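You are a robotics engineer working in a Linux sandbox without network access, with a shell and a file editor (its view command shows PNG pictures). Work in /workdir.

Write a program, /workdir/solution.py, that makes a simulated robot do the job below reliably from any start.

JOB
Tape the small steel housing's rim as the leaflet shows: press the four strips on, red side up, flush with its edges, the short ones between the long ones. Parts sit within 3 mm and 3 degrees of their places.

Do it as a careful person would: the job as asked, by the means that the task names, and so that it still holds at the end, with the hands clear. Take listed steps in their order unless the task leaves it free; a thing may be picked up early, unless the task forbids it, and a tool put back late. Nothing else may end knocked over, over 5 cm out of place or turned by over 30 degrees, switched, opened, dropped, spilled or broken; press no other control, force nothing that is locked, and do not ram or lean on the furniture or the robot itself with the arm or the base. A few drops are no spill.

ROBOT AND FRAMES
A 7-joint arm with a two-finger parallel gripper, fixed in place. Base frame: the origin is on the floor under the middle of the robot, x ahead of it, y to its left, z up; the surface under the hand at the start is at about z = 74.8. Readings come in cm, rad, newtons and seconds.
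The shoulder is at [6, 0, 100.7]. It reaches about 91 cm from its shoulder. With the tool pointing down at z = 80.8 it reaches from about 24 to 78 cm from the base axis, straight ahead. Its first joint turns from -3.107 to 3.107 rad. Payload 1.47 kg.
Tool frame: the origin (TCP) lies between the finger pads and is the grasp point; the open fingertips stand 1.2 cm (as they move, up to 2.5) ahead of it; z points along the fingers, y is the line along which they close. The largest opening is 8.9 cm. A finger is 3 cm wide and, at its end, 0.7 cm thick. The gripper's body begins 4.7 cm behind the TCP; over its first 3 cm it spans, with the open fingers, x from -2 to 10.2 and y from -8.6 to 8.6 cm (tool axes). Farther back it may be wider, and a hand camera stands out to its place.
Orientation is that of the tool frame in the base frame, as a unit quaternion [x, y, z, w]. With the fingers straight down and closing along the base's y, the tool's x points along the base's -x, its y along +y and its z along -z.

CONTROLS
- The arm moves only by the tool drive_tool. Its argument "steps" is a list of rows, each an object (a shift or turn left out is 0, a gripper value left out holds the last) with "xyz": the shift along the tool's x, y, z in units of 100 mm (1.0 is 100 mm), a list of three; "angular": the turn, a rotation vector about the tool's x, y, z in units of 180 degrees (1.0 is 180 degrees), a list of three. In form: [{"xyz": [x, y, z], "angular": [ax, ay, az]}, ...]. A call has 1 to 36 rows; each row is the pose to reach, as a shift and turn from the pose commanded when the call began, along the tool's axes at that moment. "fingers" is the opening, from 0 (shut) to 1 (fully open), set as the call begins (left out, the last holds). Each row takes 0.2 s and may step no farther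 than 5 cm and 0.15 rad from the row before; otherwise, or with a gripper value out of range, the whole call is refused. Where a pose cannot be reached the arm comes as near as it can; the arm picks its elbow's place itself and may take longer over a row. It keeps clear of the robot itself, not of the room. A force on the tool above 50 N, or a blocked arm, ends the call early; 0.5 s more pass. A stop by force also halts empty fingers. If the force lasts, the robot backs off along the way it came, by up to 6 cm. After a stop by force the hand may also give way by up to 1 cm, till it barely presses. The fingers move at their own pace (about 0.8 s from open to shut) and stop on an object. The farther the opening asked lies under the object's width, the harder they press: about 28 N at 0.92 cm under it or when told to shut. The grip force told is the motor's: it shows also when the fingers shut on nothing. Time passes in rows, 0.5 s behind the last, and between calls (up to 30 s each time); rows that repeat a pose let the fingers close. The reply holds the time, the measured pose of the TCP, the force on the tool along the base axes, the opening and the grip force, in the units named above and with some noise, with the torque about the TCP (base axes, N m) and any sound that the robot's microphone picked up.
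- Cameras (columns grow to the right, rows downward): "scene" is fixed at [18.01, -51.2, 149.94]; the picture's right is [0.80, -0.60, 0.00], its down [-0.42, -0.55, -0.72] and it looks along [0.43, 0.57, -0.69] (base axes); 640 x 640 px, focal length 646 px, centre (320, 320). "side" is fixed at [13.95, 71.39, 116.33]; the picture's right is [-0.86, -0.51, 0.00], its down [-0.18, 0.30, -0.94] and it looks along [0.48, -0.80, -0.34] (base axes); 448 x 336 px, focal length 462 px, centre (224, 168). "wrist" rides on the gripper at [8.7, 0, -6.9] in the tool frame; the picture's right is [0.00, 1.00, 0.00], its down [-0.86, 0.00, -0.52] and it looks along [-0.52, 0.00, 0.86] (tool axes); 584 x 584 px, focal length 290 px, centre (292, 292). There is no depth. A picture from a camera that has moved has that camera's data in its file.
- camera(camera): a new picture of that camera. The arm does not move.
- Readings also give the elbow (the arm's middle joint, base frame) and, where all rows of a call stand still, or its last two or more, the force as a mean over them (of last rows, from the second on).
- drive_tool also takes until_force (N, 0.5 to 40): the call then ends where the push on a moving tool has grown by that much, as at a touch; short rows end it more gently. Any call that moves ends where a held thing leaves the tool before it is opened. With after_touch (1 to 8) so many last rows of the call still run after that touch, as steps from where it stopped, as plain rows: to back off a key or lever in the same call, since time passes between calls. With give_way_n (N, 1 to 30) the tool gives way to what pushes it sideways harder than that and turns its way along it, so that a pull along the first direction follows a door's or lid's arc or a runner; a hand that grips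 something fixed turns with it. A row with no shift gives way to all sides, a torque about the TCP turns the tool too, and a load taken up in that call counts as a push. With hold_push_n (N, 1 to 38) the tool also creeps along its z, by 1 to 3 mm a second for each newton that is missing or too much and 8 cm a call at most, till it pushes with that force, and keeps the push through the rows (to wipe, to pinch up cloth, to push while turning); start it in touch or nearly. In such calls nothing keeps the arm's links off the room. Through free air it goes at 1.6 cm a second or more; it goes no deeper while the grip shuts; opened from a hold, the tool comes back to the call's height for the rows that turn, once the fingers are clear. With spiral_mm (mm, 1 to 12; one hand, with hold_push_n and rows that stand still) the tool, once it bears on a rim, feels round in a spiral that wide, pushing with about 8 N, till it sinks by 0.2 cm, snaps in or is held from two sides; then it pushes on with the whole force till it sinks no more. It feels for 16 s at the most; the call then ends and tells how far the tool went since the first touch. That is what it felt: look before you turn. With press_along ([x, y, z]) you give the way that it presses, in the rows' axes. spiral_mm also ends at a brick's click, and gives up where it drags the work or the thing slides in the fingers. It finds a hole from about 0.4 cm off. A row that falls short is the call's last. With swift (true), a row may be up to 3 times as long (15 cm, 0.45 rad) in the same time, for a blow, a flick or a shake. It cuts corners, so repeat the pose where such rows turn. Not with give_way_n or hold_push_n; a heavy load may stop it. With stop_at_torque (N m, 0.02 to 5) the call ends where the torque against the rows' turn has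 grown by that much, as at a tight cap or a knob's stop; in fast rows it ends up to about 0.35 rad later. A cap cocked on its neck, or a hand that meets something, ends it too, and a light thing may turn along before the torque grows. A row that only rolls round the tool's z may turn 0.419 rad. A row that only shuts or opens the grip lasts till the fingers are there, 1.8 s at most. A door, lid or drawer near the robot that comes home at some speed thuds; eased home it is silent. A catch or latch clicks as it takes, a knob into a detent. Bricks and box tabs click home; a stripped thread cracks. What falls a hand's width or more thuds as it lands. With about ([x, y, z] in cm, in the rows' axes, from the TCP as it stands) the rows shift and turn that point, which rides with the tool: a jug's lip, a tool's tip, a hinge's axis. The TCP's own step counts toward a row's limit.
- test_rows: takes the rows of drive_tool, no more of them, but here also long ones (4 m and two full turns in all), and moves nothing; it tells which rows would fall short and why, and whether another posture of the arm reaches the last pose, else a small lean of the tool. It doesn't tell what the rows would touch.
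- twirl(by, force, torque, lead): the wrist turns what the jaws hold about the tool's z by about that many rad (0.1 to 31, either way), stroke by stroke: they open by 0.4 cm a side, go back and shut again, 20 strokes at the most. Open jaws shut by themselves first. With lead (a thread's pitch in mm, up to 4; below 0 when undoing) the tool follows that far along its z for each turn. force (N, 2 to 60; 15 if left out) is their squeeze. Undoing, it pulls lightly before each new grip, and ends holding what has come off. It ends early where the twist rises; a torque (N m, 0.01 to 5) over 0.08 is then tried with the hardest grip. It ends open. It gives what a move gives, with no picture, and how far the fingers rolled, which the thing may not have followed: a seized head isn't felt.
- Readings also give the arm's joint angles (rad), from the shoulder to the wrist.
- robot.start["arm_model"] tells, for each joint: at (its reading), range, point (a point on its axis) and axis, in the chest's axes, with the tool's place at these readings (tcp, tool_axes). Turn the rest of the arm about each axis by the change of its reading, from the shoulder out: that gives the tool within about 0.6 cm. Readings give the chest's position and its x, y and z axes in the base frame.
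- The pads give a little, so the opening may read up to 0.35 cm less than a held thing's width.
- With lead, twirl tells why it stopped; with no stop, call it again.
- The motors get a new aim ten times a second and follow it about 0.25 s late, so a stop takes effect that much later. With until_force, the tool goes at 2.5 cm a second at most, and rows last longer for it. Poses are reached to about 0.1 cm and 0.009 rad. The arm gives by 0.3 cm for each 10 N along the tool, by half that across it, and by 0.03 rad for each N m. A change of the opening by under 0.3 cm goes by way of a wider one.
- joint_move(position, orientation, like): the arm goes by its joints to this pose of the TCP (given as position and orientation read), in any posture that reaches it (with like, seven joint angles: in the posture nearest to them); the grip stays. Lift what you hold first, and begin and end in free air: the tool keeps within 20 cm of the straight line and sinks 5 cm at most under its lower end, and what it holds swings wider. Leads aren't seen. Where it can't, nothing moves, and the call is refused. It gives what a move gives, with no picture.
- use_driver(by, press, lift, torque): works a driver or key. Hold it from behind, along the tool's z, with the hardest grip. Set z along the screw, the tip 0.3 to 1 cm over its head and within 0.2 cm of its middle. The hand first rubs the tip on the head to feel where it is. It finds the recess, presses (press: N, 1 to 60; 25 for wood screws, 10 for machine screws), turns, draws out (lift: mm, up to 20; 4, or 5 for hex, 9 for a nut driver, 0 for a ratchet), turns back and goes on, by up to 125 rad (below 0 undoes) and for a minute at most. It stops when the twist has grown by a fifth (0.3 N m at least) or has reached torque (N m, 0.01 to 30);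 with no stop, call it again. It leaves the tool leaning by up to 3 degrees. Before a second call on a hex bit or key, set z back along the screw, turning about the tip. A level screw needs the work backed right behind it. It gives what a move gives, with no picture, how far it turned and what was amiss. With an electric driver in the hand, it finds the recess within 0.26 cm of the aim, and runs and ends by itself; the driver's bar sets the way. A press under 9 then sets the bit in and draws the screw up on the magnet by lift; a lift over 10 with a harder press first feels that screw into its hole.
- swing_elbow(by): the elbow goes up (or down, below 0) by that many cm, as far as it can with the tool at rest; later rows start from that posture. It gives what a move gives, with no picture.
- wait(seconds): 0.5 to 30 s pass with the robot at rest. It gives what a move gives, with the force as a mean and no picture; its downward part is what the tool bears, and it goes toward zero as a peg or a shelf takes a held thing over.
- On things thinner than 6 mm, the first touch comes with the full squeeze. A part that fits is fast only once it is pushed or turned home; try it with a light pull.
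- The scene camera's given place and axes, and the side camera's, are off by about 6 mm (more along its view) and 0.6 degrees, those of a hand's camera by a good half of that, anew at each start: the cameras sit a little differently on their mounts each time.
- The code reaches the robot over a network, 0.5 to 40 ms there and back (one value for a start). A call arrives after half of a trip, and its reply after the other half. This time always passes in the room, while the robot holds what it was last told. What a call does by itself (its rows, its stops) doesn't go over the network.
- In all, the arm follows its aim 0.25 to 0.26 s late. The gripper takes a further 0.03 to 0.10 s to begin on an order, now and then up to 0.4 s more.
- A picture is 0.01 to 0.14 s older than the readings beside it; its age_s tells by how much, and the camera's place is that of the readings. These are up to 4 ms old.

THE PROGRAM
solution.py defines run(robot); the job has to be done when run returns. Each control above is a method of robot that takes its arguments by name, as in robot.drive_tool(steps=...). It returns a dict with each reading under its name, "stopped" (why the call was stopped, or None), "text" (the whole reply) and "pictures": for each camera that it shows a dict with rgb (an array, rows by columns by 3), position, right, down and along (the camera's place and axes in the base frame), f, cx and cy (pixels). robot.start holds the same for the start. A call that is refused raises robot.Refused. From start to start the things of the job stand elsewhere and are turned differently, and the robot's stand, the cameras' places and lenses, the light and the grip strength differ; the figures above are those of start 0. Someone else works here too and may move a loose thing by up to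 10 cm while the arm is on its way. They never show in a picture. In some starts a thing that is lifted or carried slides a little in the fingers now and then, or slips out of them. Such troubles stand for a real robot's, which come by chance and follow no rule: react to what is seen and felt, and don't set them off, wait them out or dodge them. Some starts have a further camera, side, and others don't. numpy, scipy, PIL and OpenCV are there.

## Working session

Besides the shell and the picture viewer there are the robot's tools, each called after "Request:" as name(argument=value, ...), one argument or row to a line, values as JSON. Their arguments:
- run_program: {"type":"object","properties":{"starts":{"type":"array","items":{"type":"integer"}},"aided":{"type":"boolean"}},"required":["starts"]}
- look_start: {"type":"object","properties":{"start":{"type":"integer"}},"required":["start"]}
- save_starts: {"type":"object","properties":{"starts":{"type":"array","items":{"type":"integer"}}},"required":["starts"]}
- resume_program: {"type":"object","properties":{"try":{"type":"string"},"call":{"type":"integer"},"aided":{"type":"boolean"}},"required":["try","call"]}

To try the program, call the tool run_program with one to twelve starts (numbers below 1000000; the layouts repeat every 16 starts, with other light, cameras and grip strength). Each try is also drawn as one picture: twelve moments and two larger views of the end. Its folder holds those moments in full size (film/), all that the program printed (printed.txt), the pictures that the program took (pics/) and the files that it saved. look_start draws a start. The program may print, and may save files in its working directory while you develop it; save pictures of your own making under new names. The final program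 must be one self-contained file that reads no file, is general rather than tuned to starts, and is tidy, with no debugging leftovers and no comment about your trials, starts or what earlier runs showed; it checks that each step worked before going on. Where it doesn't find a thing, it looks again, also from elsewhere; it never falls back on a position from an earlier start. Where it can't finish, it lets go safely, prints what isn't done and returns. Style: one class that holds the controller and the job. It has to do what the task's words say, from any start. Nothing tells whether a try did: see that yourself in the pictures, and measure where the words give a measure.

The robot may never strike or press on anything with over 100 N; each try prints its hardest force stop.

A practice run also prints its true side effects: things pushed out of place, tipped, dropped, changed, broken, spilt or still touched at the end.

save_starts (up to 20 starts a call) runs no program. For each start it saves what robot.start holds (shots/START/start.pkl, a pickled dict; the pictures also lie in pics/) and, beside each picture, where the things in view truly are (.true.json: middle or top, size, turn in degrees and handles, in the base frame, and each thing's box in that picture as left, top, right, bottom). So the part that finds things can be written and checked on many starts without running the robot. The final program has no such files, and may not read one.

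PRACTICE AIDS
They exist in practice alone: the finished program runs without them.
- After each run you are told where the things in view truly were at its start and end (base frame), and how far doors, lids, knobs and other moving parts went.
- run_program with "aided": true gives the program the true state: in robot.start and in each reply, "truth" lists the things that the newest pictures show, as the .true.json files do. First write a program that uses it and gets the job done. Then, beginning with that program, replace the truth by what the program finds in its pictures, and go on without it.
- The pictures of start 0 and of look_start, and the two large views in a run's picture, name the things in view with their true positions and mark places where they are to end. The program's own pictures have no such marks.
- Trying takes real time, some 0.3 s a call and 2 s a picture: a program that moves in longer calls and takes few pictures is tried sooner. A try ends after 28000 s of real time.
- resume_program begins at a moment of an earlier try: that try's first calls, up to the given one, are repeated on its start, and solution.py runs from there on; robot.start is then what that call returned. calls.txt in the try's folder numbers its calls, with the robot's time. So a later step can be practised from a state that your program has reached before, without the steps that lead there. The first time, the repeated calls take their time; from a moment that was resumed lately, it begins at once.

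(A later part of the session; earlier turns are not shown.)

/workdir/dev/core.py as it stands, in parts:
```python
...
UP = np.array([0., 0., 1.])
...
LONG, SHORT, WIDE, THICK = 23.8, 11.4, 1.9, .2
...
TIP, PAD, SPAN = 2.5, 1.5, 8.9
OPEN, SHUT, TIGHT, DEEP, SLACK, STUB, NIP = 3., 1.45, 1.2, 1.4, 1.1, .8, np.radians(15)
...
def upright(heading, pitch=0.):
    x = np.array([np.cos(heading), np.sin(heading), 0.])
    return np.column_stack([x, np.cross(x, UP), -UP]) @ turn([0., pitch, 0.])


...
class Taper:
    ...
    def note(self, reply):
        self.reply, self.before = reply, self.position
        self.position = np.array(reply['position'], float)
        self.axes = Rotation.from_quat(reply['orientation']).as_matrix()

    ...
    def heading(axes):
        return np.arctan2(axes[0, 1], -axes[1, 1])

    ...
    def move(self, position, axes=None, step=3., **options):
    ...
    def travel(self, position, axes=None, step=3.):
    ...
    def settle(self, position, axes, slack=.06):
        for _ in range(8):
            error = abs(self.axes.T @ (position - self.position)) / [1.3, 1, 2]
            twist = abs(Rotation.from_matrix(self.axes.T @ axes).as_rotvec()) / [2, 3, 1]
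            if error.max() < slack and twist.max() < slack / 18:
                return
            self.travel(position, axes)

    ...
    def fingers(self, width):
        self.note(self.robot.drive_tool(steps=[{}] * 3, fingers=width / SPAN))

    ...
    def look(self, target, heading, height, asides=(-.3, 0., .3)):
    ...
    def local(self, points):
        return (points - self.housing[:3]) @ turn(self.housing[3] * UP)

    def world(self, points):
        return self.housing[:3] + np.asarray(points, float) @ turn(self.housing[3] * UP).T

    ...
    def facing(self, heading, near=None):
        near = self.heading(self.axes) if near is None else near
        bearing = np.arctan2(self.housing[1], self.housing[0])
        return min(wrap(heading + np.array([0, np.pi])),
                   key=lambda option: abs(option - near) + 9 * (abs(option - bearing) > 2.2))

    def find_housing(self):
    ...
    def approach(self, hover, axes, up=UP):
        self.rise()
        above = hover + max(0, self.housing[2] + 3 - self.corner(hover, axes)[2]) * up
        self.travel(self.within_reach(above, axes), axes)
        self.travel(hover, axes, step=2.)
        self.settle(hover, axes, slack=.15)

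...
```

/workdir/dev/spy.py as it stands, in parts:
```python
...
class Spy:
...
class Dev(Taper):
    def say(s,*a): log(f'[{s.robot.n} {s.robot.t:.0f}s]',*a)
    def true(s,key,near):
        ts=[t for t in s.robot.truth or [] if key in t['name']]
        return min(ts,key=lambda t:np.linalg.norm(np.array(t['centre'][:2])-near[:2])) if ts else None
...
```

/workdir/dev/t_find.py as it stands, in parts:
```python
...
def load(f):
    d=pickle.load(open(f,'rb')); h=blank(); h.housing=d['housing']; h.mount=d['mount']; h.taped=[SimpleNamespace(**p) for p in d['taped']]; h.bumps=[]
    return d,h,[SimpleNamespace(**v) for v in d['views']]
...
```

Request:
run_program(
  starts=[0,2,5,7],
  aided=true,
)

```text
start 0: the program ran to its end; ended at 483 s after 332 calls; force stops 0; side effects: none; picture: runs/046_start0/film.png
truly, at the start (base frame, cm): long foam tape strip middle [58.9, 25.1, 77.7], turned -90.0 degrees; long foam tape strip middle [64.9, 23.5, 77.7], turned -90.0 degrees; short foam tape strip middle [58.8, -27.5, 78.1], turned -91.0 degrees; short foam tape strip middle [64.8, -27.9, 78.1], turned -88.0 degrees; small steel housing middle [57.3, -4.7, 78.7], turned -90.0 degrees
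truly, at the end (base frame, cm): long foam tape strip middle [50.3, -4.6, 82.3], turned -90.0 degrees; long foam tape strip middle [64.4, -4.6, 82.3], turned -90.0 degrees; short foam tape strip middle [57.2, 6.5, 82.3], turned 180.0 degrees; short foam tape strip middle [57.4, -15.6, 82.3], turned 0.0 degrees; small steel housing middle [57.4, -4.6, 78.7], turned -90.0 degrees; taping leaflet middle [88.0, -10.5, 87.3], turned -93.0 degrees
near long strip: the strip slipped out of the fingers; trying again
near long strip: the strip slipped out of the fingers; trying again

start 2: the program ran to its end; ended at 557 s after 385 calls; force stops 0; side effects: none; picture: runs/046_start2/film.png
truly, at the start (base frame, cm): long foam tape strip middle [63.9, 20.1, 77.7], turned -90.0 degrees; long foam tape strip middle [69.9, 18.5, 77.7], turned -90.0 degrees; short foam tape strip middle [63.8, -32.5, 78.1], turned -91.0 degrees; short foam tape strip middle [69.8, -32.9, 78.1], turned -88.0 degrees; small steel housing middle [62.3, -9.7, 78.7], turned -90.0 degrees
truly, at the end (base frame, cm): long foam tape strip middle [55.3, -9.6, 82.3], turned -90.0 degrees; long foam tape strip middle [69.2, -9.6, 82.3], turned -90.0 degrees; short foam tape strip middle [62.3, 1.2, 82.3], turned 180.0 degrees; short foam tape strip middle [62.4, -20.8, 82.3], turned 1.0 degrees; small steel housing middle [62.4, -9.6, 78.7], turned -90.0 degrees; taping leaflet middle [89.7, -11.1, 87.3], turned -87.0 degrees
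right short strip: it is not flush with the rim; laying it again
right short strip: the fingers did not catch the strip; trying again
right short strip: it is not flush with the rim; laying it again

start 5: the program ran to its end; ended at 549 s after 358 calls; force stops 0; side effects: none; picture: runs/046_start5/film.png
truly, at the start (base frame, cm): long foam tape strip middle [63.9, 20.1, 77.7], turned -90.0 degrees; long foam tape strip middle [69.9, 18.5, 77.7], turned -90.0 degrees; short foam tape strip middle [63.8, -32.5, 78.1], turned -91.0 degrees; short foam tape strip middle [69.8, -32.9, 78.1], turned -88.0 degrees; small steel housing middle [62.3, -9.7, 78.7], turned -90.0 degrees
truly, at the end (base frame, cm): long foam tape strip middle [55.3, -9.8, 82.3], turned -90.0 degrees; long foam tape strip middle [69.3, -9.5, 82.3], turned -89.0 degrees; short foam tape strip middle [62.3, 1.3, 82.3], turned -180.0 degrees; short foam tape strip middle [62.3, -20.8, 82.3], turned 0.0 degrees; small steel housing middle [62.3, -9.7, 78.7], turned -89.0 degrees; taping leaflet middle [87.3, -18.8, 87.3], turned -82.0 degrees
near long strip: the strip slipped out of the fingers; trying again
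near long strip: the strip slipped out of the fingers; trying again

start 7: the program ran to its end; ended at 494 s after 346 calls; force stops 0; side effects: none; picture: runs/046_start7/film.png
truly, at the start (base frame, cm): long foam tape strip middle [58.9, 20.1, 77.7], turned -90.0 degrees; long foam tape strip middle [64.9, 18.5, 77.7], turned -90.0 degrees; short foam tape strip middle [58.8, -32.5, 78.1], turned -91.0 degrees; short foam tape strip middle [64.8, -32.9, 78.1], turned -88.0 degrees; small steel housing middle [57.3, -9.7, 78.7], turned -90.0 degrees; taping leaflet middle [89.0, -17.2, 87.3], turned -93.0 degrees
truly, at the end (base frame, cm): long foam tape strip middle [50.4, -9.7, 82.3], turned -90.0 degrees; long foam tape strip middle [64.4, -9.6, 82.3], turned -90.0 degrees; short foam tape strip middle [57.2, 1.5, 82.3], turned -180.0 degrees; short foam tape strip middle [65.2, -25.3, 74.1], turned 8.0 degrees; small steel housing middle [57.4, -9.7, 78.7], turned -90.0 degrees; taping leaflet middle [89.0, -17.2, 87.3], turned -93.0 degrees
near long strip: the strip slipped out of the fingers; trying again
right short strip: the strip slipped out of the fingers; trying again
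not done: the right short strip, because it is nowhere to be seen
```

```bash
cd /workdir; for s in 0 2 5 7; do echo "=== $s"; cut -c1-230 runs/046_start$s/log.txt; done
```

```text
=== 0
[20 41s] housing [57.26 -4.55 82.18] -90.11 [-0.2  -0.35  0.99]
[26 49s] find at [-27.   2.  -4.] [(23.8, 1.0, 1.0), (23.8, 1.0, 1.0)]
[26 49s] strip [-29.88   1.54  -7.06] [ 89.  -0. -31. -37. -18.   7.  33.  34.  26.]
[32 64s] picked arcs [0.5 3.7] depth [0.35 1.57] head 89.0 1.89 13.5
   !! 33 66.5 stopped in row 6: the held thing left the tool; the commanded pose is  [58.65, 27.42, 83.24]
      >> near long strip: the strip slipped out of the fingers; trying again
[33 66s] DROP at [-31.97   1.33   1.06] holding False
[34 66s]      long  [-30.45   1.28  -4.78] -90.0 14 [74.8, 79.9]
[34 66s]      long  [-28.07   7.59  -4.48] -90.0 7 [74.8, 80.7]
[44 78s] find at [-31.82   1.61  -6.  ] [(23.8, 1.0, 1.0), (23.8, 1.0, 1.0)]
[44 78s] strip [-30.37   1.19  -6.81] [ 90.   0. -39. -38. -13.  14.  35.  23.  14.]
   !! 51 100.0 stopped in row 36: the held thing left the tool; the commanded pose is [58.38, 27.26, 80.9]
      >> near long strip: the strip slipped out of the fingers; trying again
[51 100s] DROP at [-31.81   1.06  -1.28] holding False
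[52 100s]      long  [-31.65   1.08  -5.08] -90.0 26 [74.8, 79.4]
[52 100s]      long  [-28.07   7.59  -4.48] -90.0 7 [74.8, 80.7]
[62 112s] find at [-31.79   1.1   -6.  ] [(23.8, 1.0, 1.0), (23.8, 1.0, 1.0)]
[62 112s] strip [-31.31   0.99  -6.58] [ 90.  -0. -46. -32.  -0.  26.  31.   0.  -8.]
[71 145s] picked arcs [-1.4  1.8] depth [0.16 1.56] head 90.0 1.88 13.7
[74 148s]   hand lifted rel [ 0.03  2.58 -3.1 ] -90.0 26 [-9.3  3. ] 1.88 13.3
[78 156s]   hand over rel [ 0.05  1.06 -3.76] -90.0 23 [-9.16  1.54] 1.88 13.7
[85 165s]   settled 5 [ 0.01 -0.01  0.01] [ 0.32  0.16 -0.05]
[86 165s]   hand low rel [ 0.03 -0.28  0.66] -90.0 24 [-0.24  1.56] 1.88 13.7
[94 174s] INSPECT near long strip 0.09 seen [-0.04  0.04] yaw -0.2 top 0.49 m 1.0 true (array([-0.  ,  0.09]), -90.0, [82.2, 82.8], [57.3, -4.7])
[140 230s] find at [-30.36   1.19  -4.58] [(23.8, 1.0, 1.0)]
[140 230s] strip [-28.13   7.54  -7.07] [ 90.   0. -27. -34. -33.  -7.  18.  38.  30.]
[146 245s] picked arcs [-4.  -0.7] depth [1.74 0.37] head 90.0 1.88 12.7
[149 249s]   hand lifted rel [-0.02 -0.3  -3.06] -90.0 7 [-8.66  2.44] 1.88 12.6
[151 252s]   hand over rel [ 0.06 -0.18 -3.04] -90.0 7 [-8.64  2.46] 1.88 12.7
[153 258s]   settled 0 [-0.06  0.04  0.07] [ 0.08 -0.08  0.11]
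[154 258s]   hand low rel [0.   2.33 1.1 ] -90.0 7 [-0.3  2.4] 1.88 12.7
[162 266s] INSPECT far long strip 0.12 seen [-0.06  0.12] yaw 0.2 top 0.24 m 1.0 true (array([-0.1 ,  0.01]), -90.0, [82.2, 82.4], [57.3, -4.6])
[208 322s] find at [27.  2. -4.] [(11.4, 1.0, 1.0), (11.4, 1.0, 1.0)]
[208 322s] strip [22.78  1.56 -4.08] [88.  1.  0. -1.  0.  1. -1.]
[213 335s] picked arcs [-1.5  1.4] depth [1.43 1.44] head 88.0 1.86 12.6
[216 338s]   hand lifted rel [ 0.03 -0.12  1.44] -92.0 0 [1.24 1.54] 1.86 12.6
[221 351s]   hand over rel [-0.04 -0.01  0.5 ] -180.0 1 [-0.1  1.1] 1.86 13.0
[231 362s]   settled 8 [-0.    0.01 -0.06] [-0.11 -0.11 -0.23]
[232 362s]   hand low rel [-0.13  0.04  0.53] 180.0 1 [-0.07  1.03] 1.86 13.4
[240 369s] INSPECT left short strip 0.18 seen [-0.18  0.09] yaw -0.2 top 0.39 m 1.0 true (array([-0.32,  0.1 ]), 180.0, [82.2, 82.6], [57.4, -4.6])
[276 412s] find at [23.17  7.56 -4.08] [(11.4, 1.0, 1.0)]
[276 412s] strip [23.2   7.52 -4.05] [91.  1.  1. -0. -1.  1.  1.]
[280 423s] picked arcs [-0.9  2. ] depth [1.29 1.32] head -89.0 1.88 11.4
[283 426s]   hand lifted rel [-0.04  0.28  1.23] -89.0 0 [1.13 1.33] 1.88 11.5
[285 429s]   hand over rel [-0.3   0.    1.25] 0.0 1 [1.15 1.45] 1.88 11.2
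[290 435s]   settled 3 [ 0.02  0.04 -0.  ] [-0.   -0.11 -0.01]
[291 435s]   hand low rel [-0.37  0.01  1.27] 0.0 1 [1.07 1.37] 1.88 11.3
[299 443s] INSPECT right short strip 0.16 seen [0.16 0.08] yaw -0.2 top 0.22 m 1.0 true (array([0.02, 0.1 ]), 0.0, [82.2, 82.4], [57.4, -4.6])
[332 483s] END near long strip (array([-0.1 , -0.01]), -90.0, [82.2, 82.4], [57.4, -4.6])
[332 483s] END far long strip (array([0.  , 0.01]), -90.0, [82.2, 82.4], [57.4, -4.6])
[332 483s] END left short strip (array([-0.22,  0.1 ]), 180.0, [82.2, 82.4], [57.4, -4.6])
[332 483s] END right short strip (array([ 0.02, -0.  ]), 0.0, [82.2, 82.4], [57.4, -4.6])
=== 2
[19 40s] housing [62.24 -9.78 82.21] -90.11 [ 0.07 -0.04  0.46]
[25 49s] find at [-27.   2.  -4.] [(23.8, 1.0, 1.0), (23.8, 1.0, 1.0)]
[25 49s] strip [-29.87   1.52  -7.04] [ 89.  -0. -32. -37. -18.   7.  32.  34.  27.]
[30 63s] picked arcs [0.5 3.8] depth [0.39 1.66] head 89.0 1.89 14.1
[33 67s]   hand lifted rel [-0.05  0.43 -3.15] -90.0 7 [-8.65  2.45] 1.89 14.0
[37 76s]   hand over rel [ 0.03  0.4  -3.14] -90.0 7 [-8.64  2.46] 1.89 14.4
[40 82s]   settled 1 [ 0.03  0.04 -0.04] [ 0.08 -0.24  0.03]
[41 82s]   hand low rel [ 0.03 -2.2   1.08] -90.0 7 [-0.22  2.38] 1.89 13.2
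[49 91s] INSPECT near long strip 0.1 seen [-0.06 -0.02] yaw 0.2 top 0.28 m 1.0 true (array([-0.  , -0.01]), -90.0, [82.2, 82.4], [62.3, -9.7])
[95 148s] find at [-28.22   7.51  -4.57] [(23.8, 1.0, 1.0)]
[95 148s] strip [-28.13   7.52  -7.07] [ 90.  -0. -29. -34. -33.  -7.  18.  37.  31.]
[101 162s] picked arcs [-4.  -0.7] depth [1.74 0.37] head 90.0 1.9 13.8
[104 167s]   hand lifted rel [ 0.03  0.12 -3.07] -90.0 7 [-8.57  2.43] 1.9 14.0
[106 170s]   hand over rel [ 0.01  0.06 -3.11] -90.0 7 [-8.71  2.49] 1.9 13.8
[112 180s]   settled 4 [-0.   -0.05  0.03] [ 0.    0.   -0.06]
[113 180s]   hand low rel [-0.03  2.56  1.01] -90.0 7 [-0.29  2.41] 1.9 13.7
[121 189s] INSPECT far long strip 0.16 seen [-0.11  0.04] yaw -0.2 top 0.31 m 1.0 true (array([-0.2 ,  0.01]), -90.0, [82.2, 82.6], [62.4, -9.7])
[167 244s] find at [27.  2. -4.] [(11.4, 1.0, 1.0), (11.4, 1.0, 1.0)]
[167 244s] strip [22.79  1.51 -4.05] [88.  0. -1. -1.  1.  1. -4.]
[172 257s] picked arcs [-1.6  1.3] depth [1.45 1.47] head 89.0 1.94 14.0
[175 260s]   hand lifted rel [0.01 0.23 1.43] -91.0 1 [1.23 1.53] 1.94 14.4
[180 272s]   hand over rel [0.13 0.05 1.36] -180.0 1 [1.26 1.56] 1.94 14.1
[182 276s]   settled 0 [ 0.   -0.03 -0.05] [-0.11  0.   -0.12]
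[183 276s]   hand low rel [0.25 0.01 1.39] 180.0 1 [1.29 1.59] 1.94 13.9
[191 283s] INSPECT left short strip 0.19 seen [ 0.   -0.16] yaw -0.3 top 0.21 m 1.0 true (array([-0.02, -0.2 ]), 180.0, [82.2, 82.4], [62.4, -9.6])
[227 326s] find at [23.21  7.5  -4.03] [(11.4, 1.0, 1.0)]
[227 326s] strip [23.18  7.53 -4.11] [91.  2. -0.  0. -1.  1.  1.]
[231 336s] picked arcs [-1.5  1.4] depth [1.46 0.99] head -88.0 1.88 13.9
[234 340s]   hand lifted rel [ 0.05 -0.2   1.22] -89.0 1 [1.02 1.32] 1.88 14.0
[236 343s]   hand over rel [-0.09 -0.04  1.13] 0.0 10 [0.13 2.23] 1.88 13.1
[238 346s]   settled 0 [-0.04  0.04  0.07] [ 0.11 -0.11 -0.12]
[239 346s]   hand low rel [-0.03  0.04  1.17] 0.0 10 [0.17 2.17] 1.88 13.8
[247 354s] INSPECT right short strip inf seen [-0.18 -0.04] yaw 0.2 top 0.39 m 0.55 true (array([-0.28, -0.1 ]), 0.0, [82.2, 82.6], [62.4, -9.6])
      >> right short strip: it is not flush with the rim; laying it again
[253 359s] find at [11. -0.  0.] [(11.4, 0.75, 0.93)]
[259 364s] find at [11.05 -0.18  0.25] [(11.4, 0.75, 0.93)]
[259 364s] strip [11.05 -0.18  0.24] [-180.    5.   -0.   -1.    1.    1.   -1.]
[259 364s]   peel
   !! 263 373.1 stopped in row 4: the held thing left the tool; the commanded pose is  [67.02, -21.06, 85.2]
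      >> right short strip: the fingers did not catch the strip; trying again
[273 383s] find at [11.05 -0.18  0.25] []
[279 392s] find at [27.  2. -4.] []
[285 402s] find at [-27.   2.  -4.] []
[291 410s] find at [  0. -18.  -4.] [(11.4, 0.75, 0.93)]
[297 420s] find at [11.42 -0.12  0.07] [(11.4, 0.75, 0.96)]
[297 420s] strip [11.42 -0.12  0.09] [181.   6.   1.  -0.   0.  -1.  -1.]
[297 420s]   peel
[304 447s] picked arcs [-4.67 -4.07] depth [0.12 0.27] head 1.0 1.9 21.3
[305 447s]   hand over rel [ 4.41  0.05 -2.15] 1.0 48 [-4.25 -0.05] 1.9 21.3
[315 459s]   settled 8 [-0.11 -0.31  0.13] [-0.46 -0.07 -0.76]
[316 459s]   hand low rel [ 5.26 -0.02 -0.39] 0.0 2 [-0.69 -0.09] 1.9 21.5
[324 468s] INSPECT right short strip 0.45 seen [-0.16 -0.42] yaw 0.4 top 0.26 m 0.97 true (array([-0.18, -0.3 ]), 0.0, [82.2, 82.4], [62.3, -9.8])
      >> right short strip: it is not flush with the rim; laying it again
[330 472s] find at [11. -0.  0.] [(11.4, 0.98, 1.0)]
[330 472s] strip [11.42 -0.17  0.16] [-180.    1.   -0.   -0.    0.    2.   -3.]
[330 472s]   peel
[339 505s] picked arcs [3.92 4.52] depth [0.27 0.12] head 0.0 1.88 21.6
[340 505s]   hand over rel [-4.05 -0.07 -2.06] 1.0 49 [-4.06  0.04] 1.88 21.6
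[343 510s]   settled 1 [ 0.07  0.   -0.03] [ 0.24 -0.06  0.02]
[344 510s]   hand low rel [-4.91 -0.01 -0.23] 1.0 0 [-0.53 -0.03] 1.88 21.4
[352 518s] INSPECT right short strip 0.23 seen [ 0.06 -0.16] yaw 0.7 top 0.26 m 1.0 true (array([ 0.02, -0.2 ]), 1.0, [82.2, 82.4], [62.4, -9.6])
[385 557s] END near long strip (array([-0.1 , -0.01]), -90.0, [82.2, 82.4], [62.4, -9.6])
[385 557s] END far long strip (array([-0.2 ,  0.01]), -90.0, [82.2, 82.4], [62.4, -9.6])
[385 557s] END left short strip (array([-0.12, -0.2 ]), 180.0, [82.2, 82.4], [62.4, -9.6])
[385 557s] END right short strip (array([ 0.02, -0.2 ]), 1.0, [82.2, 82.4], [62.4, -9.6])
=== 5
[19 40s] housing [62.28 -9.75 82.19] -90.13 [ 0.04 -0.17 -0.57]
[25 49s] find at [-27.   2.  -4.] [(23.8, 1.0, 1.0), (23.8, 1.0, 1.0)]
[25 49s] strip [-29.85   1.51  -6.98] [ 89.  -0. -32. -37. -19.   7.  33.  34.  25.]
[30 62s] picked arcs [0.5 3.8] depth [0.45 1.74] head 89.0 1.89 13.8
      >> near long strip: the strip slipped out of the fingers; trying again
[31 64s] DROP at [-32.02   1.7    1.27] holding False
[32 64s]      long  [-30.36   1.65  -4.59] -90.0 11 [74.8, 80.3]
[32 64s]      long  [-28.27   7.56  -4.49] -90.0 7 [74.8, 80.7]
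[42 76s] find at [-31.83   1.61  -6.  ] [(23.8, 1.0, 1.0), (23.8, 1.0, 0.94)]
[42 76s] strip [-30.1    1.58  -6.93] [ 90.  -0. -37. -37. -16.  10.  34.  28.  20.]
[47 90s] picked arcs [0.1 3.3] depth [0.44 1.61] head 90.0 1.88 13.7
[50 95s]   hand lifted rel [-0.04  0.93 -3.02] -90.0 11 [-8.82  2.78] 1.88 13.7
   !! 52 101.8 stopped in row 19: the held thing left the tool; the commanded pose is [46.08, -12.19, 97.03]
      >> near long strip: the strip slipped out of the fingers; trying again
[52 102s] DROP at [  2.47 -16.19  14.84] holding False
[53 102s]      long  [ -1.82 -16.08  -7.99] -92.0 1 [74.0, 74.3]
[62 112s] find at [ -3.52 -16.13  -6.  ] [(23.8, 1.0, 1.0)]
[62 112s] strip [ -1.71 -16.16  -8.02] [88. -1. -1.  0. -0. -1.  2. -1. -0.]
[62 112s]   peel
[73 156s]   hand over rel [-0.29 -8.5  -4.09] -92.0 38 [-8.19 -0.09] 1.85 21.7
[87 175s] find at [ -1.71 -16.16  -7.98] [(23.8, 1.0, 1.0)]
[87 175s] strip [ -1.48 -16.14  -6.88] [ 87.  -0.   0.  -0.   2.  32.  -2. -33.  -0.]
[95 206s] picked arcs [-1.5  1.9] depth [0.48 2.17] head 87.0 1.86 14.3
[98 209s]   hand lifted rel [ 0.01 -0.07 -0.93] -92.0 32 [-3.93  2.17] 1.86 13.6
[100 211s]   hand over rel [-0.01 -0.07 -0.95] -90.0 32 [-3.95  2.15] 1.86 14.1
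[109 222s]   settled 7 [-0.02  0.02 -0.04] [0.   0.16 0.05]
[110 222s]   hand low rel [ 0.04 -0.24  1.  ] -90.0 32 [-0.2  2.2] 1.86 14.1
[118 231s] INSPECT near long strip 0.15 seen [-0.05 -0.11] yaw -0.4 top 0.53 m 1.0 true (array([-0.  , -0.02]), -90.0, [82.2, 82.9], [62.3, -9.7])
[164 289s] find at [-30.06   1.58  -4.56] [(23.8, 1.0, 1.0)]
[164 289s] strip [-28.07   7.52  -7.03] [ 90.  -0. -28. -34. -33.  -7.  18.  38.  30.]
[170 303s] picked arcs [-4.  -0.7] depth [1.78 0.39] head 90.0 1.88 13.3
[173 308s]   hand lifted rel [-0.02  0.16 -3.09] -90.0 7 [-8.69  2.41] 1.88 13.4
[175 311s]   hand over rel [-0.02  0.06 -3.21] -90.0 7 [-8.71  2.29] 1.88 13.0
[179 318s]   settled 2 [ 0.04 -0.03  0.07] [ 0.41  0.08 -0.03]
[180 318s]   hand low rel [-0.01  2.66  0.99] -90.0 7 [-0.31  2.29] 1.88 13.6
[188 327s] INSPECT far long strip 0.07 seen [0.01 0.07] yaw -0.1 top 0.44 m 1.0 true (array([-0.1 ,  0.22]), -90.0, [82.2, 82.6], [62.4, -9.8])
[234 383s] find at [27.  2. -4.] [(11.4, 1.0, 1.0), (11.4, 1.0, 1.0)]
[234 383s] strip [22.83  1.56 -4.08] [88.  1. -1. -1. -0.  1. -3.]
[238 395s] picked arcs [-1.6  1.3] depth [1.41 1.39] head 88.0 1.89 13.1
[241 398s]   hand lifted rel [-0.04  0.22  1.32] -92.0 1 [1.22 1.52] 1.89 12.4
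[246 411s]   hand over rel [0.21 0.01 0.61] -180.0 0 [0.11 1.11] 1.89 12.5
[251 417s]   settled 3 [ 0.02  0.01 -0.02] [ 0.23 -0.23  0.13]
[252 417s]   hand low rel [0.18 0.04 0.58] -180.0 0 [0.18 1.08] 1.89 12.9
[260 425s] INSPECT left short strip 0.11 seen [ 0.11 -0.09] yaw -0.1 top 0.27 m 1.0 true (array([0.07, 0.1 ]), 180.0, [82.2, 82.5], [62.4, -9.8])
[296 471s] find at [23.24  7.56 -4.05] [(11.4, 1.0, 1.0)]
[296 471s] strip [23.19  7.54 -4.06] [91.  2. -1.  0. -0.  1.  1.]
[301 483s] picked arcs [-1.4  1.6] depth [1.41 0.91] head -89.0 1.88 13.9
[304 486s]   hand lifted rel [ 0.   -0.05  1.07] -89.0 0 [0.97 1.27] 1.88 14.1
[306 490s]   hand over rel [0.06 0.03 1.04] 0.0 1 [0.84 1.34] 1.88 14.3
[316 500s]   settled 8 [ 0.06 -0.06  0.01] [0.09 0.24 0.37]
[317 500s]   hand low rel [0.14 0.01 0.33] 0.0 4 [-0.37  1.13] 1.88 14.1
[325 508s] INSPECT right short strip 0.18 seen [-0.01 -0.14] yaw 0.4 top 0.27 m 1.0 true (array([ 0.03, -0.1 ]), 0.0, [82.2, 82.5], [62.3, -9.7])
[358 549s] END near long strip (array([-0.  , -0.12]), -90.0, [82.2, 82.4], [62.3, -9.7])
[358 549s] END far long strip (array([0.  , 0.22]), -89.0, [82.2, 82.4], [62.3, -9.7])
[358 549s] END left short strip (array([-0.03,  0.  ]), -180.0, [82.2, 82.4], [62.3, -9.7])
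[358 549s] END right short strip (array([ 0.03, -0.1 ]), 0.0, [82.2, 82.4], [62.3, -9.7])
=== 7
[19 39s] housing [57.35 -9.56 82.19] -89.98 [ 0.24  0.12 -0.39]
[25 46s] find at [-27.   2.  -4.] [(23.8, 1.0, 1.0), (23.8, 1.0, 1.0)]
[25 46s] strip [-29.89   1.58  -7.05] [ 90.   0. -32. -37. -18.   7.  33.  34.  26.]
[31 61s] picked arcs [0.5 3.8] depth [0.33 1.61] head 90.0 1.9 10.3
   !! 33 65.7 stopped in row 11: the held thing left the tool; the commanded pose is [58.94, 22.33, 97.25]
      >> near long strip: the strip slipped out of the fingers; trying again
[33 66s] DROP at [-31.89   1.6   15.06] holding False
[34 66s]      long  [-31.76   1.16  -5.19] -92.0 28 [74.8, 79.2]
[34 66s]      long  [-28.05   7.56  -4.49] -90.0 7 [74.8, 80.7]
[43 75s] find at [-31.89   1.54  -6.  ] [(23.8, 1.0, 0.92), (23.8, 1.0, 1.0)]
[43 75s] strip [-31.52   1.19  -6.39] [ 89.   1. -47. -30.  -0.  28.  30.  -5. -14.]
[51 107s] picked arcs [-1.5  1.8] depth [0.26 1.81] head 89.0 1.88 10.3
[54 110s]   hand lifted rel [ 0.06  2.62 -2.91] -92.0 29 [-9.31  3.49] 1.88 10.1
[58 118s]   hand over rel [-0.02  1.31 -3.78] -90.0 28 [-9.28  1.82] 1.88 10.5
[60 123s]   settled 0 [-0.02 -0.05  0.03] [ 0.08 -0.24  0.14]
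[61 123s]   hand low rel [ 0.07 -0.34  0.73] -90.0 28 [-0.27  1.83] 1.88 10.1
[69 132s] INSPECT near long strip 0.07 seen [ 0.04 -0.03] yaw 0.2 top 0.28 m 1.0 true (array([0.1, 0.1]), -90.0, [82.2, 82.6], [57.3, -9.8])
[115 187s] find at [-29.8    1.58  -4.57] [(23.8, 1.0, 1.0)]
[115 187s] strip [-28.16   7.57  -7.03] [ 90.   0. -27. -34. -33.  -7.  18.  38.  31.]
[120 200s] picked arcs [-3.7 -0.4] depth [1.63 0.39] head 91.0 1.9 10.9
[123 204s]   hand lifted rel [ 0.   -0.52 -3.12] -89.0 7 [-8.62  2.48] 1.9 10.5
[125 208s]   hand over rel [ 0.08 -0.46 -3.14] -90.0 6 [-8.54  2.16] 1.9 10.3
[129 215s]   settled 2 [0.04 0.03 0.  ] [-0.08 -0.24 -0.02]
[130 215s]   hand low rel [0.01 1.97 0.76] -90.0 7 [-0.24  1.76] 1.9 10.2
[138 224s] INSPECT far long strip 0.16 seen [0.11 0.05] yaw 0.3 top 0.23 m 1.0 true (array([ 0., -0.]), -90.0, [82.2, 82.6], [57.4, -9.7])
[184 279s] find at [27.  2. -4.] [(11.4, 1.0, 1.0), (11.4, 1.0, 1.0)]
[184 279s] strip [22.79  1.48 -4.09] [89.  1. -3. -1.  0.  0. -1.]
[189 291s] picked arcs [-1.7  1.2] depth [1.34 1.35] head 88.0 1.89 10.2
[192 294s]   hand lifted rel [0.   0.09 1.31] -92.0 1 [1.21 1.41] 1.89 10.7
[197 307s]   hand over rel [ 0.14 -0.04  0.73] 180.0 0 [0.23 1.23] 1.89 10.5
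[199 310s]   settled 0 [-0.02  0.02  0.  ] [ 0.   -0.11 -0.02]
[200 310s]   hand low rel [0.1  0.04 0.76] -180.0 0 [0.26 1.26] 1.89 10.3
[208 318s] INSPECT left short strip 0.14 seen [-0.09  0.14] yaw 0.0 top 0.21 m 0.8 true (array([-0.2,  0.2]), -180.0, [82.2, 82.5], [57.4, -9.7])
[245 362s] find at [23.19  7.49 -4.08] [(11.4, 1.0, 1.0)]
[245 362s] strip [23.21  7.48 -4.04] [92.  1.  0.  0. -1.  1.  1.]
[249 374s] picked arcs [-1.3  1.6] depth [1.31 1.35] head -89.0 1.85 10.7
[252 377s]   hand lifted rel [-0.03  0.03  1.27] -89.0 1 [1.07 1.37] 1.85 9.8
   !! 253 379.5 stopped in row 10: the held thing left the tool; the commanded pose is [60.15, -25.29, 88.59]
      >> right short strip: the strip slipped out of the fingers; trying again
[253 380s] DROP at [15.73  2.79  6.4 ] holding False
[254 380s]      short [15.75  7.84 -8.09] 8.0 180 [74.0, 74.2]
[263 389s] find at [20.84  5.92 -6.  ] []
[269 395s] find at [23.21  7.48 -4.03] []
[275 401s] find at [27.  2. -4.] []
[281 410s] find at [-27.   2.  -4.] []
[287 417s] find at [ -0. -18.  -4.] []
[293 424s] find at [ 0.  0. -4.] []
[299 432s] find at [ 25. -20.  -4.] []
[305 441s] find at [-25. -20.  -4.] []
[311 449s] find at [27.  2. -4.] []
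[317 457s] find at [-27.   2.  -4.] []
[323 464s] find at [ -0. -18.  -4.] []
[329 470s] find at [ 0.  0. -4.] []
[335 477s] find at [ 25. -20.  -4.] []
[341 485s] find at [-25. -20.  -4.] []
      >> not done: the right short strip, because it is nowhere to be seen
[346 494s] END near long strip (array([-0.,  0.]), -90.0, [82.2, 82.4], [57.4, -9.7])
[346 494s] END far long strip (array([0. , 0.1]), -90.0, [82.2, 82.4], [57.4, -9.7])
[346 494s] END left short strip (array([-0.2,  0.2]), -180.0, [82.2, 82.4], [57.4, -9.7])
```

```bash
cd /workdir; ls runs/046_start0/pics | head -30; cat runs/046_start0/pics/$(ls runs/046_start0/pics | grep json | sed -n 5p); head -30 runs/046_start0/calls.txt | cut -c1-150; cat dev/t_fit.py | head -40; cat dev/mont.py
```

```text
000_scene.json
000_scene.png
000_side.json
000_side.png
000_wrist.json
000_wrist.png
005_wrist.json
005_wrist.png
008_wrist.json
008_wrist.png
010_wrist.json
010_wrist.png
023_wrist.json
023_wrist.png
025_wrist.json
025_wrist.png
028_wrist.json
028_wrist.png
030_wrist.json
030_wrist.png
032_wrist.json
032_wrist.png
043_scene.json
043_scene.png
050_wrist.json
050_wrist.png
052_wrist.json
052_wrist.png
055_wrist.json
055_wrist.png
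{"position": [50.85, -11.53, 115.48], "right": [-0.9994, 0.0365, 0.003], "down": [0.0326, 0.8541, 0.519], "along": [0.0163, 0.5187, -0.8548], "f": 290.0, "cx": 292.0, "cy": 292.0, "age_s": 0.045}1 1.8 s drive_tool
2 8.2 s joint_move
3 9.3 s drive_tool
4 9.3 s camera
5 17.7 s drive_tool
6 17.8 s camera
7 19.8 s drive_tool
8 19.8 s camera
9 21.3 s drive_tool
10 24.9 s drive_tool
11 26.0 s drive_tool
12 31.0 s drive_tool
13 32.0 s drive_tool
14 33.2 s drive_tool
15 34.7 s drive_tool
16 35.7 s drive_tool
17 39.2 s drive_tool
18 39.2 s camera
19 41.2 s drive_tool
20 41.2 s camera
21 45.6 s drive_tool
22 45.7 s camera
23 47.6 s drive_tool
24 47.6 s camera
25 49.4 s drive_tool
26 49.4 s camera
27 53.6 s drive_tool
28 55.2 s drive_tool
29 56.1 s drive_tool
30 61.2 s drive_tool
import sys,glob,pickle,time; sys.path.insert(0,'dev')
from core import *
np.set_printoptions(precision=3,suppress=True,linewidth=200)
def blank():
    h=Taper.__new__(Taper); h.mount=np.zeros(6); h.taped=[]; h.bumps=[]; return h
def data(f):
    d=pickle.load(open(f,'rb')); return d,{k:SimpleNamespace(**v[0]) for k,v in d.items() if k!='c'}
if __name__=='__main__':
  rng=np.random.default_rng(0)
  for f in sorted(glob.glob('runs/02[12]*/data.pkl')):
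    d,V=data(f); c=d['c']; vs=[V[f'h{i}'] for i in range(5)]
    for rep in range(2):
        h=blank(); t=time.time(); g=np.r_[c,np.pi/2]+rng.uniform(-1,1,4)*[.6,.6,1.,.035]
        g,q0=h.fit_housing(vs[:1],g,(1.,.6,.3))
        g,q=h.fit_housing(vs,g,(.9,.5,.25,.12,.1),None if rep else 82.2)
        print(f[5:16],g[:3]-c,round(np.degrees(g[3]),2),h.mount[:3],np.degrees(h.mount[3:]),round(q0,2),round(q,2),round(time.time()-t,1))
    print('   med shift',[np.round([np.median(e.shift[k*24:k*24+24][e.found[k*24:k*24+24]]) if e.found[k*24:k*24+24].any() else np.nan for k in range(8)],1) for e in h.edges[:3]])
import sys,cv2,numpy as np
# usage: mont.py out cols size files...
out,cols,size=sys.argv[1],int(sys.argv[2]),int(sys.argv[3]); ims=[]
for f in sys.argv[4:]:
    crop=None
    if '@' in f: f,c=f.split('@'); crop=list(map(int,c.split(',')))
    im=cv2.imread(f)
    if crop: im=im[crop[1]:crop[3],crop[0]:crop[2]]
    k=size/max(im.shape[:2]); im=cv2.resize(im,None,fx=k,fy=k,interpolation=cv2.INTER_CUBIC if k>1 else cv2.INTER_AREA)
    ims.append((im,f.split('/')[-1]))
Hh=max(i.shape[0] for i,_ in ims); W=max(i.shape[1] for i,_ in ims); o=[]
for im,n in ims:
    c=np.zeros((Hh,W,3),np.uint8); c[:im.shape[0],:im.shape[1]]=im; cv2.putText(c,n,(3,14),0,0.45,(0,255,255),1); o.append(c)
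while len(o)%cols: o.append(np.zeros_like(o[0]))
cv2.imwrite(out,np.vstack([np.hstack(o[i:i+cols]) for i in range(0,len(o),cols)]))
```

```bash
cd /workdir; cat > dev/e32.py <<'EOF'

class E(Dev):
    def fit_housing(s,views,housing,reaches,height=None):
        r=Dev.fit_housing(s,views,housing,reaches,height); s.hv=views; s.hh=height; return r
    def clamp(s,u,v,heading):
        axes=upright(s.facing(heading)); p=s.world([u,v,TIP-.9])
        s.fingers(3.2); s.approach(p+2*UP,axes); s.move(p,axes,step=.5,until_force=5.); s.settle(p,axes,slack=.15)
        a=s.position
        s.note(s.robot.drive_tool(steps=[{}]*5,fingers=1.6/SPAN,give_way_n=1.))
        b=s.position; s.say('clamp',u,v,'before',s.local(a)-[u,v,0],'after',s.local(b)-[u,v,0],'abs',b,'yaw',np.degrees(s.heading(s.axes)).round(2),s.reply['width'],s.reply['gripper_force'],s.reply['force'],s.reply['moment'])
        s.clamps.append((u,v,b,s.axes,s.reply['width']))
        s.fingers(3.2); s.travel(s.position+3*UP)
def run(robot):
    h=E(Spy(robot)); h.fingers(OPEN); h.find_housing(); h.clamps=[]
    V=list(h.hv)
    for pl,hd,ln in (((0,-7),0,LONG),((-11,0),np.pi/2,SHORT)):
        V+=h.look(h.world([*pl,0]),h.facing(h.housing[3]+hd),8+.85*ln,(-.2,.2))
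    t=h.true('housing',h.housing); h.say('true',t['centre'],t['yaw'])
    for u,v,hd in ((-7,-7,0),(7,-7,0),(11,0,np.pi/2),(0,7,0),(-11,0,np.pi/2)):
        h.clamp(u,v,h.housing[3]+hd)
    V+=h.look(h.housing[:3],0,26,[0.])
    t2=h.true('housing',h.housing); h.say('true',t2['centre'],t2['yaw'])
    pickle.dump(dict(views=[vars(v) for v in V],housing=h.housing,mount=h.mount,height=h.hh,true=t,true2=t2,clamps=h.clamps),open('h.pkl','wb'))
EOF
cat dev/core.py dev/spy.py dev/e32.py > solution.py
```

```text
(no output)
```

Request:
run_program(
  starts=[0,7],
  aided=true,
)

```text
start 0: the program ran to its end; ended at 115 s after 72 calls; force stops 0; side effects: none; picture: runs/047_start0/film.png
truly, at the start (base frame, cm): long foam tape strip middle [58.9, 25.1, 77.7], turned -90.0 degrees; long foam tape strip middle [64.9, 23.5, 77.7], turned -90.0 degrees; short foam tape strip middle [58.8, -27.5, 78.1], turned -91.0 degrees; short foam tape strip middle [64.8, -27.9, 78.1], turned -88.0 degrees; small steel housing middle [57.3, -4.7, 78.7], turned -90.0 degrees
truly, at the end (base frame, cm): long foam tape strip middle [58.9, 25.1, 77.7], turned -90.0 degrees; long foam tape strip middle [64.9, 23.5, 77.7], turned -90.0 degrees; short foam tape strip middle [58.8, -27.5, 78.1], turned -91.0 degrees; short foam tape strip middle [64.8, -27.9, 78.1], turned -88.0 degrees; small steel housing middle [57.3, -4.6, 78.7], turned -90.0 degrees; taping leaflet middle [88.0, -10.5, 87.3], turned -93.0 degrees

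start 7: the program ran to its end; ended at 109 s after 69 calls; force stops 0; side effects: none; picture: runs/047_start7/film.png
truly, at the start (base frame, cm): long foam tape strip middle [58.9, 20.1, 77.7], turned -90.0 degrees; long foam tape strip middle [64.9, 18.5, 77.7], turned -90.0 degrees; short foam tape strip middle [58.8, -32.5, 78.1], turned -91.0 degrees; short foam tape strip middle [64.8, -32.9, 78.1], turned -88.0 degrees; small steel housing middle [57.3, -9.7, 78.7], turned -90.0 degrees; taping leaflet middle [89.0, -17.2, 87.3], turned -93.0 degrees
truly, at the end (base frame, cm): long foam tape strip middle [58.9, 20.1, 77.7], turned -90.0 degrees; long foam tape strip middle [64.9, 18.5, 77.7], turned -90.0 degrees; short foam tape strip middle [58.8, -32.5, 78.1], turned -91.0 degrees; short foam tape strip middle [64.8, -32.9, 78.1], turned -88.0 degrees; small steel housing middle [57.4, -9.6, 78.7], turned -90.0 degrees; taping leaflet middle [89.0, -17.2, 87.3], turned -93.0 degrees
```

```bash
cd /workdir; cat runs/047_start*/log.txt; python - <<'EOF'
import pickle,cv2,numpy as np
d=pickle.load(open('runs/047_start0/h.pkl','rb'))
ims=[v['rgb'][:,:,::-1] for v in d['views'][:9]]
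cv2.imwrite('/tmp/a.png',cv2.resize(np.vstack([np.hstack(ims[i:i+3]) for i in (0,3,6)]),None,fx=.85,fy=.85,interpolation=cv2.INTER_AREA))
EOF
```

```text
[20 39s] housing [57.26 -4.55 82.17] -90.11 [-0.25 -0.39  0.99]
[28 49s] true [57.3, -4.7, 78.7] -90.0
[33 58s] clamp -7 -7 before [-0.09  0.11  1.45] after [-0.1   0.06  1.45] abs [50.33  2.56 83.62] yaw -90.08 2.0 10.7 [0.5, 0.0, 0.4] [-0.06, 0.01, 0.01]
[41 70s] clamp 7 -7 before [-0.    0.09  1.52] after [-0.    0.08  1.52] abs [ 50.33 -11.54  83.69] yaw -90.16 2.0 11.0 [-0.2, 0.2, 0.3] [-0.11, 0.04, 0.01]
[49 82s] clamp 11 0 before [0.06 0.05 1.61] after [0.06 0.05 1.62] abs [ 57.29 -15.61  83.79] yaw -0.0 1.98 11.0 [2.2, 1.1, 0.1] [0.01, 0.1, -0.04]
[58 96s] clamp 0 7 before [ 0.02 -0.01  1.52] after [0.03 0.02 1.55] abs [64.28 -4.6  83.72] yaw 89.84 1.99 10.9 [1.5, -0.3, -0.5] [-0.05, -0.06, 0.03]
[67 110s] clamp -11 0 before [-0.04  0.07  1.58] after [0.05 0.11 1.62] abs [57.39  6.4  83.79] yaw 0.0 2.0 11.1 [0.0, -1.6, 2.0] [-0.02, 0.09, 0.01]
[72 115s] true [57.3, -4.6, 78.7] -90.0
[19 36s] housing [57.35 -9.56 82.18] -89.99 [ 0.23  0.11 -0.39]
[27 45s] true [57.3, -9.7, 78.7] -90.0
[32 54s] clamp -7 -7 before [-0.04 -0.02  1.62] after [-0.03 -0.04  1.61] abs [50.31 -2.54 83.79] yaw -89.92 2.02 10.5 [0.5, 0.2, -0.5] [-0.15, 0.0, -0.11]
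[40 65s] clamp 7 -7 before [-0.13  0.14  1.69] after [-0.15  0.02  1.68] abs [ 50.37 -16.42  83.86] yaw -89.84 2.03 10.4 [0.0, 0.2, 0.6] [0.09, 0.04, 0.11]
[48 78s] clamp 11 0 before [-0.    0.01  1.72] after [ 0.03 -0.    1.73] abs [ 57.35 -20.59  83.91] yaw 0.11 2.0 10.4 [-0.7, -1.0, 0.1] [-0.01, 0.16, -0.04]
[56 90s] clamp 0 7 before [0.08 0.03 1.7 ] after [0.08 0.02 1.7 ] abs [64.37 -9.64 83.88] yaw 90.16 1.98 10.2 [-0.3, 0.1, -0.2] [-0.04, -0.02, -0.01]
[64 103s] clamp -11 0 before [ 0.05 -0.06  1.48] after [ 0.05 -0.06  1.49] abs [57.29  1.39 83.67] yaw -0.0 1.99 10.8 [0.1, -0.9, -0.5] [0.02, -0.13, 0.1]
[69 109s] true [57.4, -9.6, 78.7] -90.0
```

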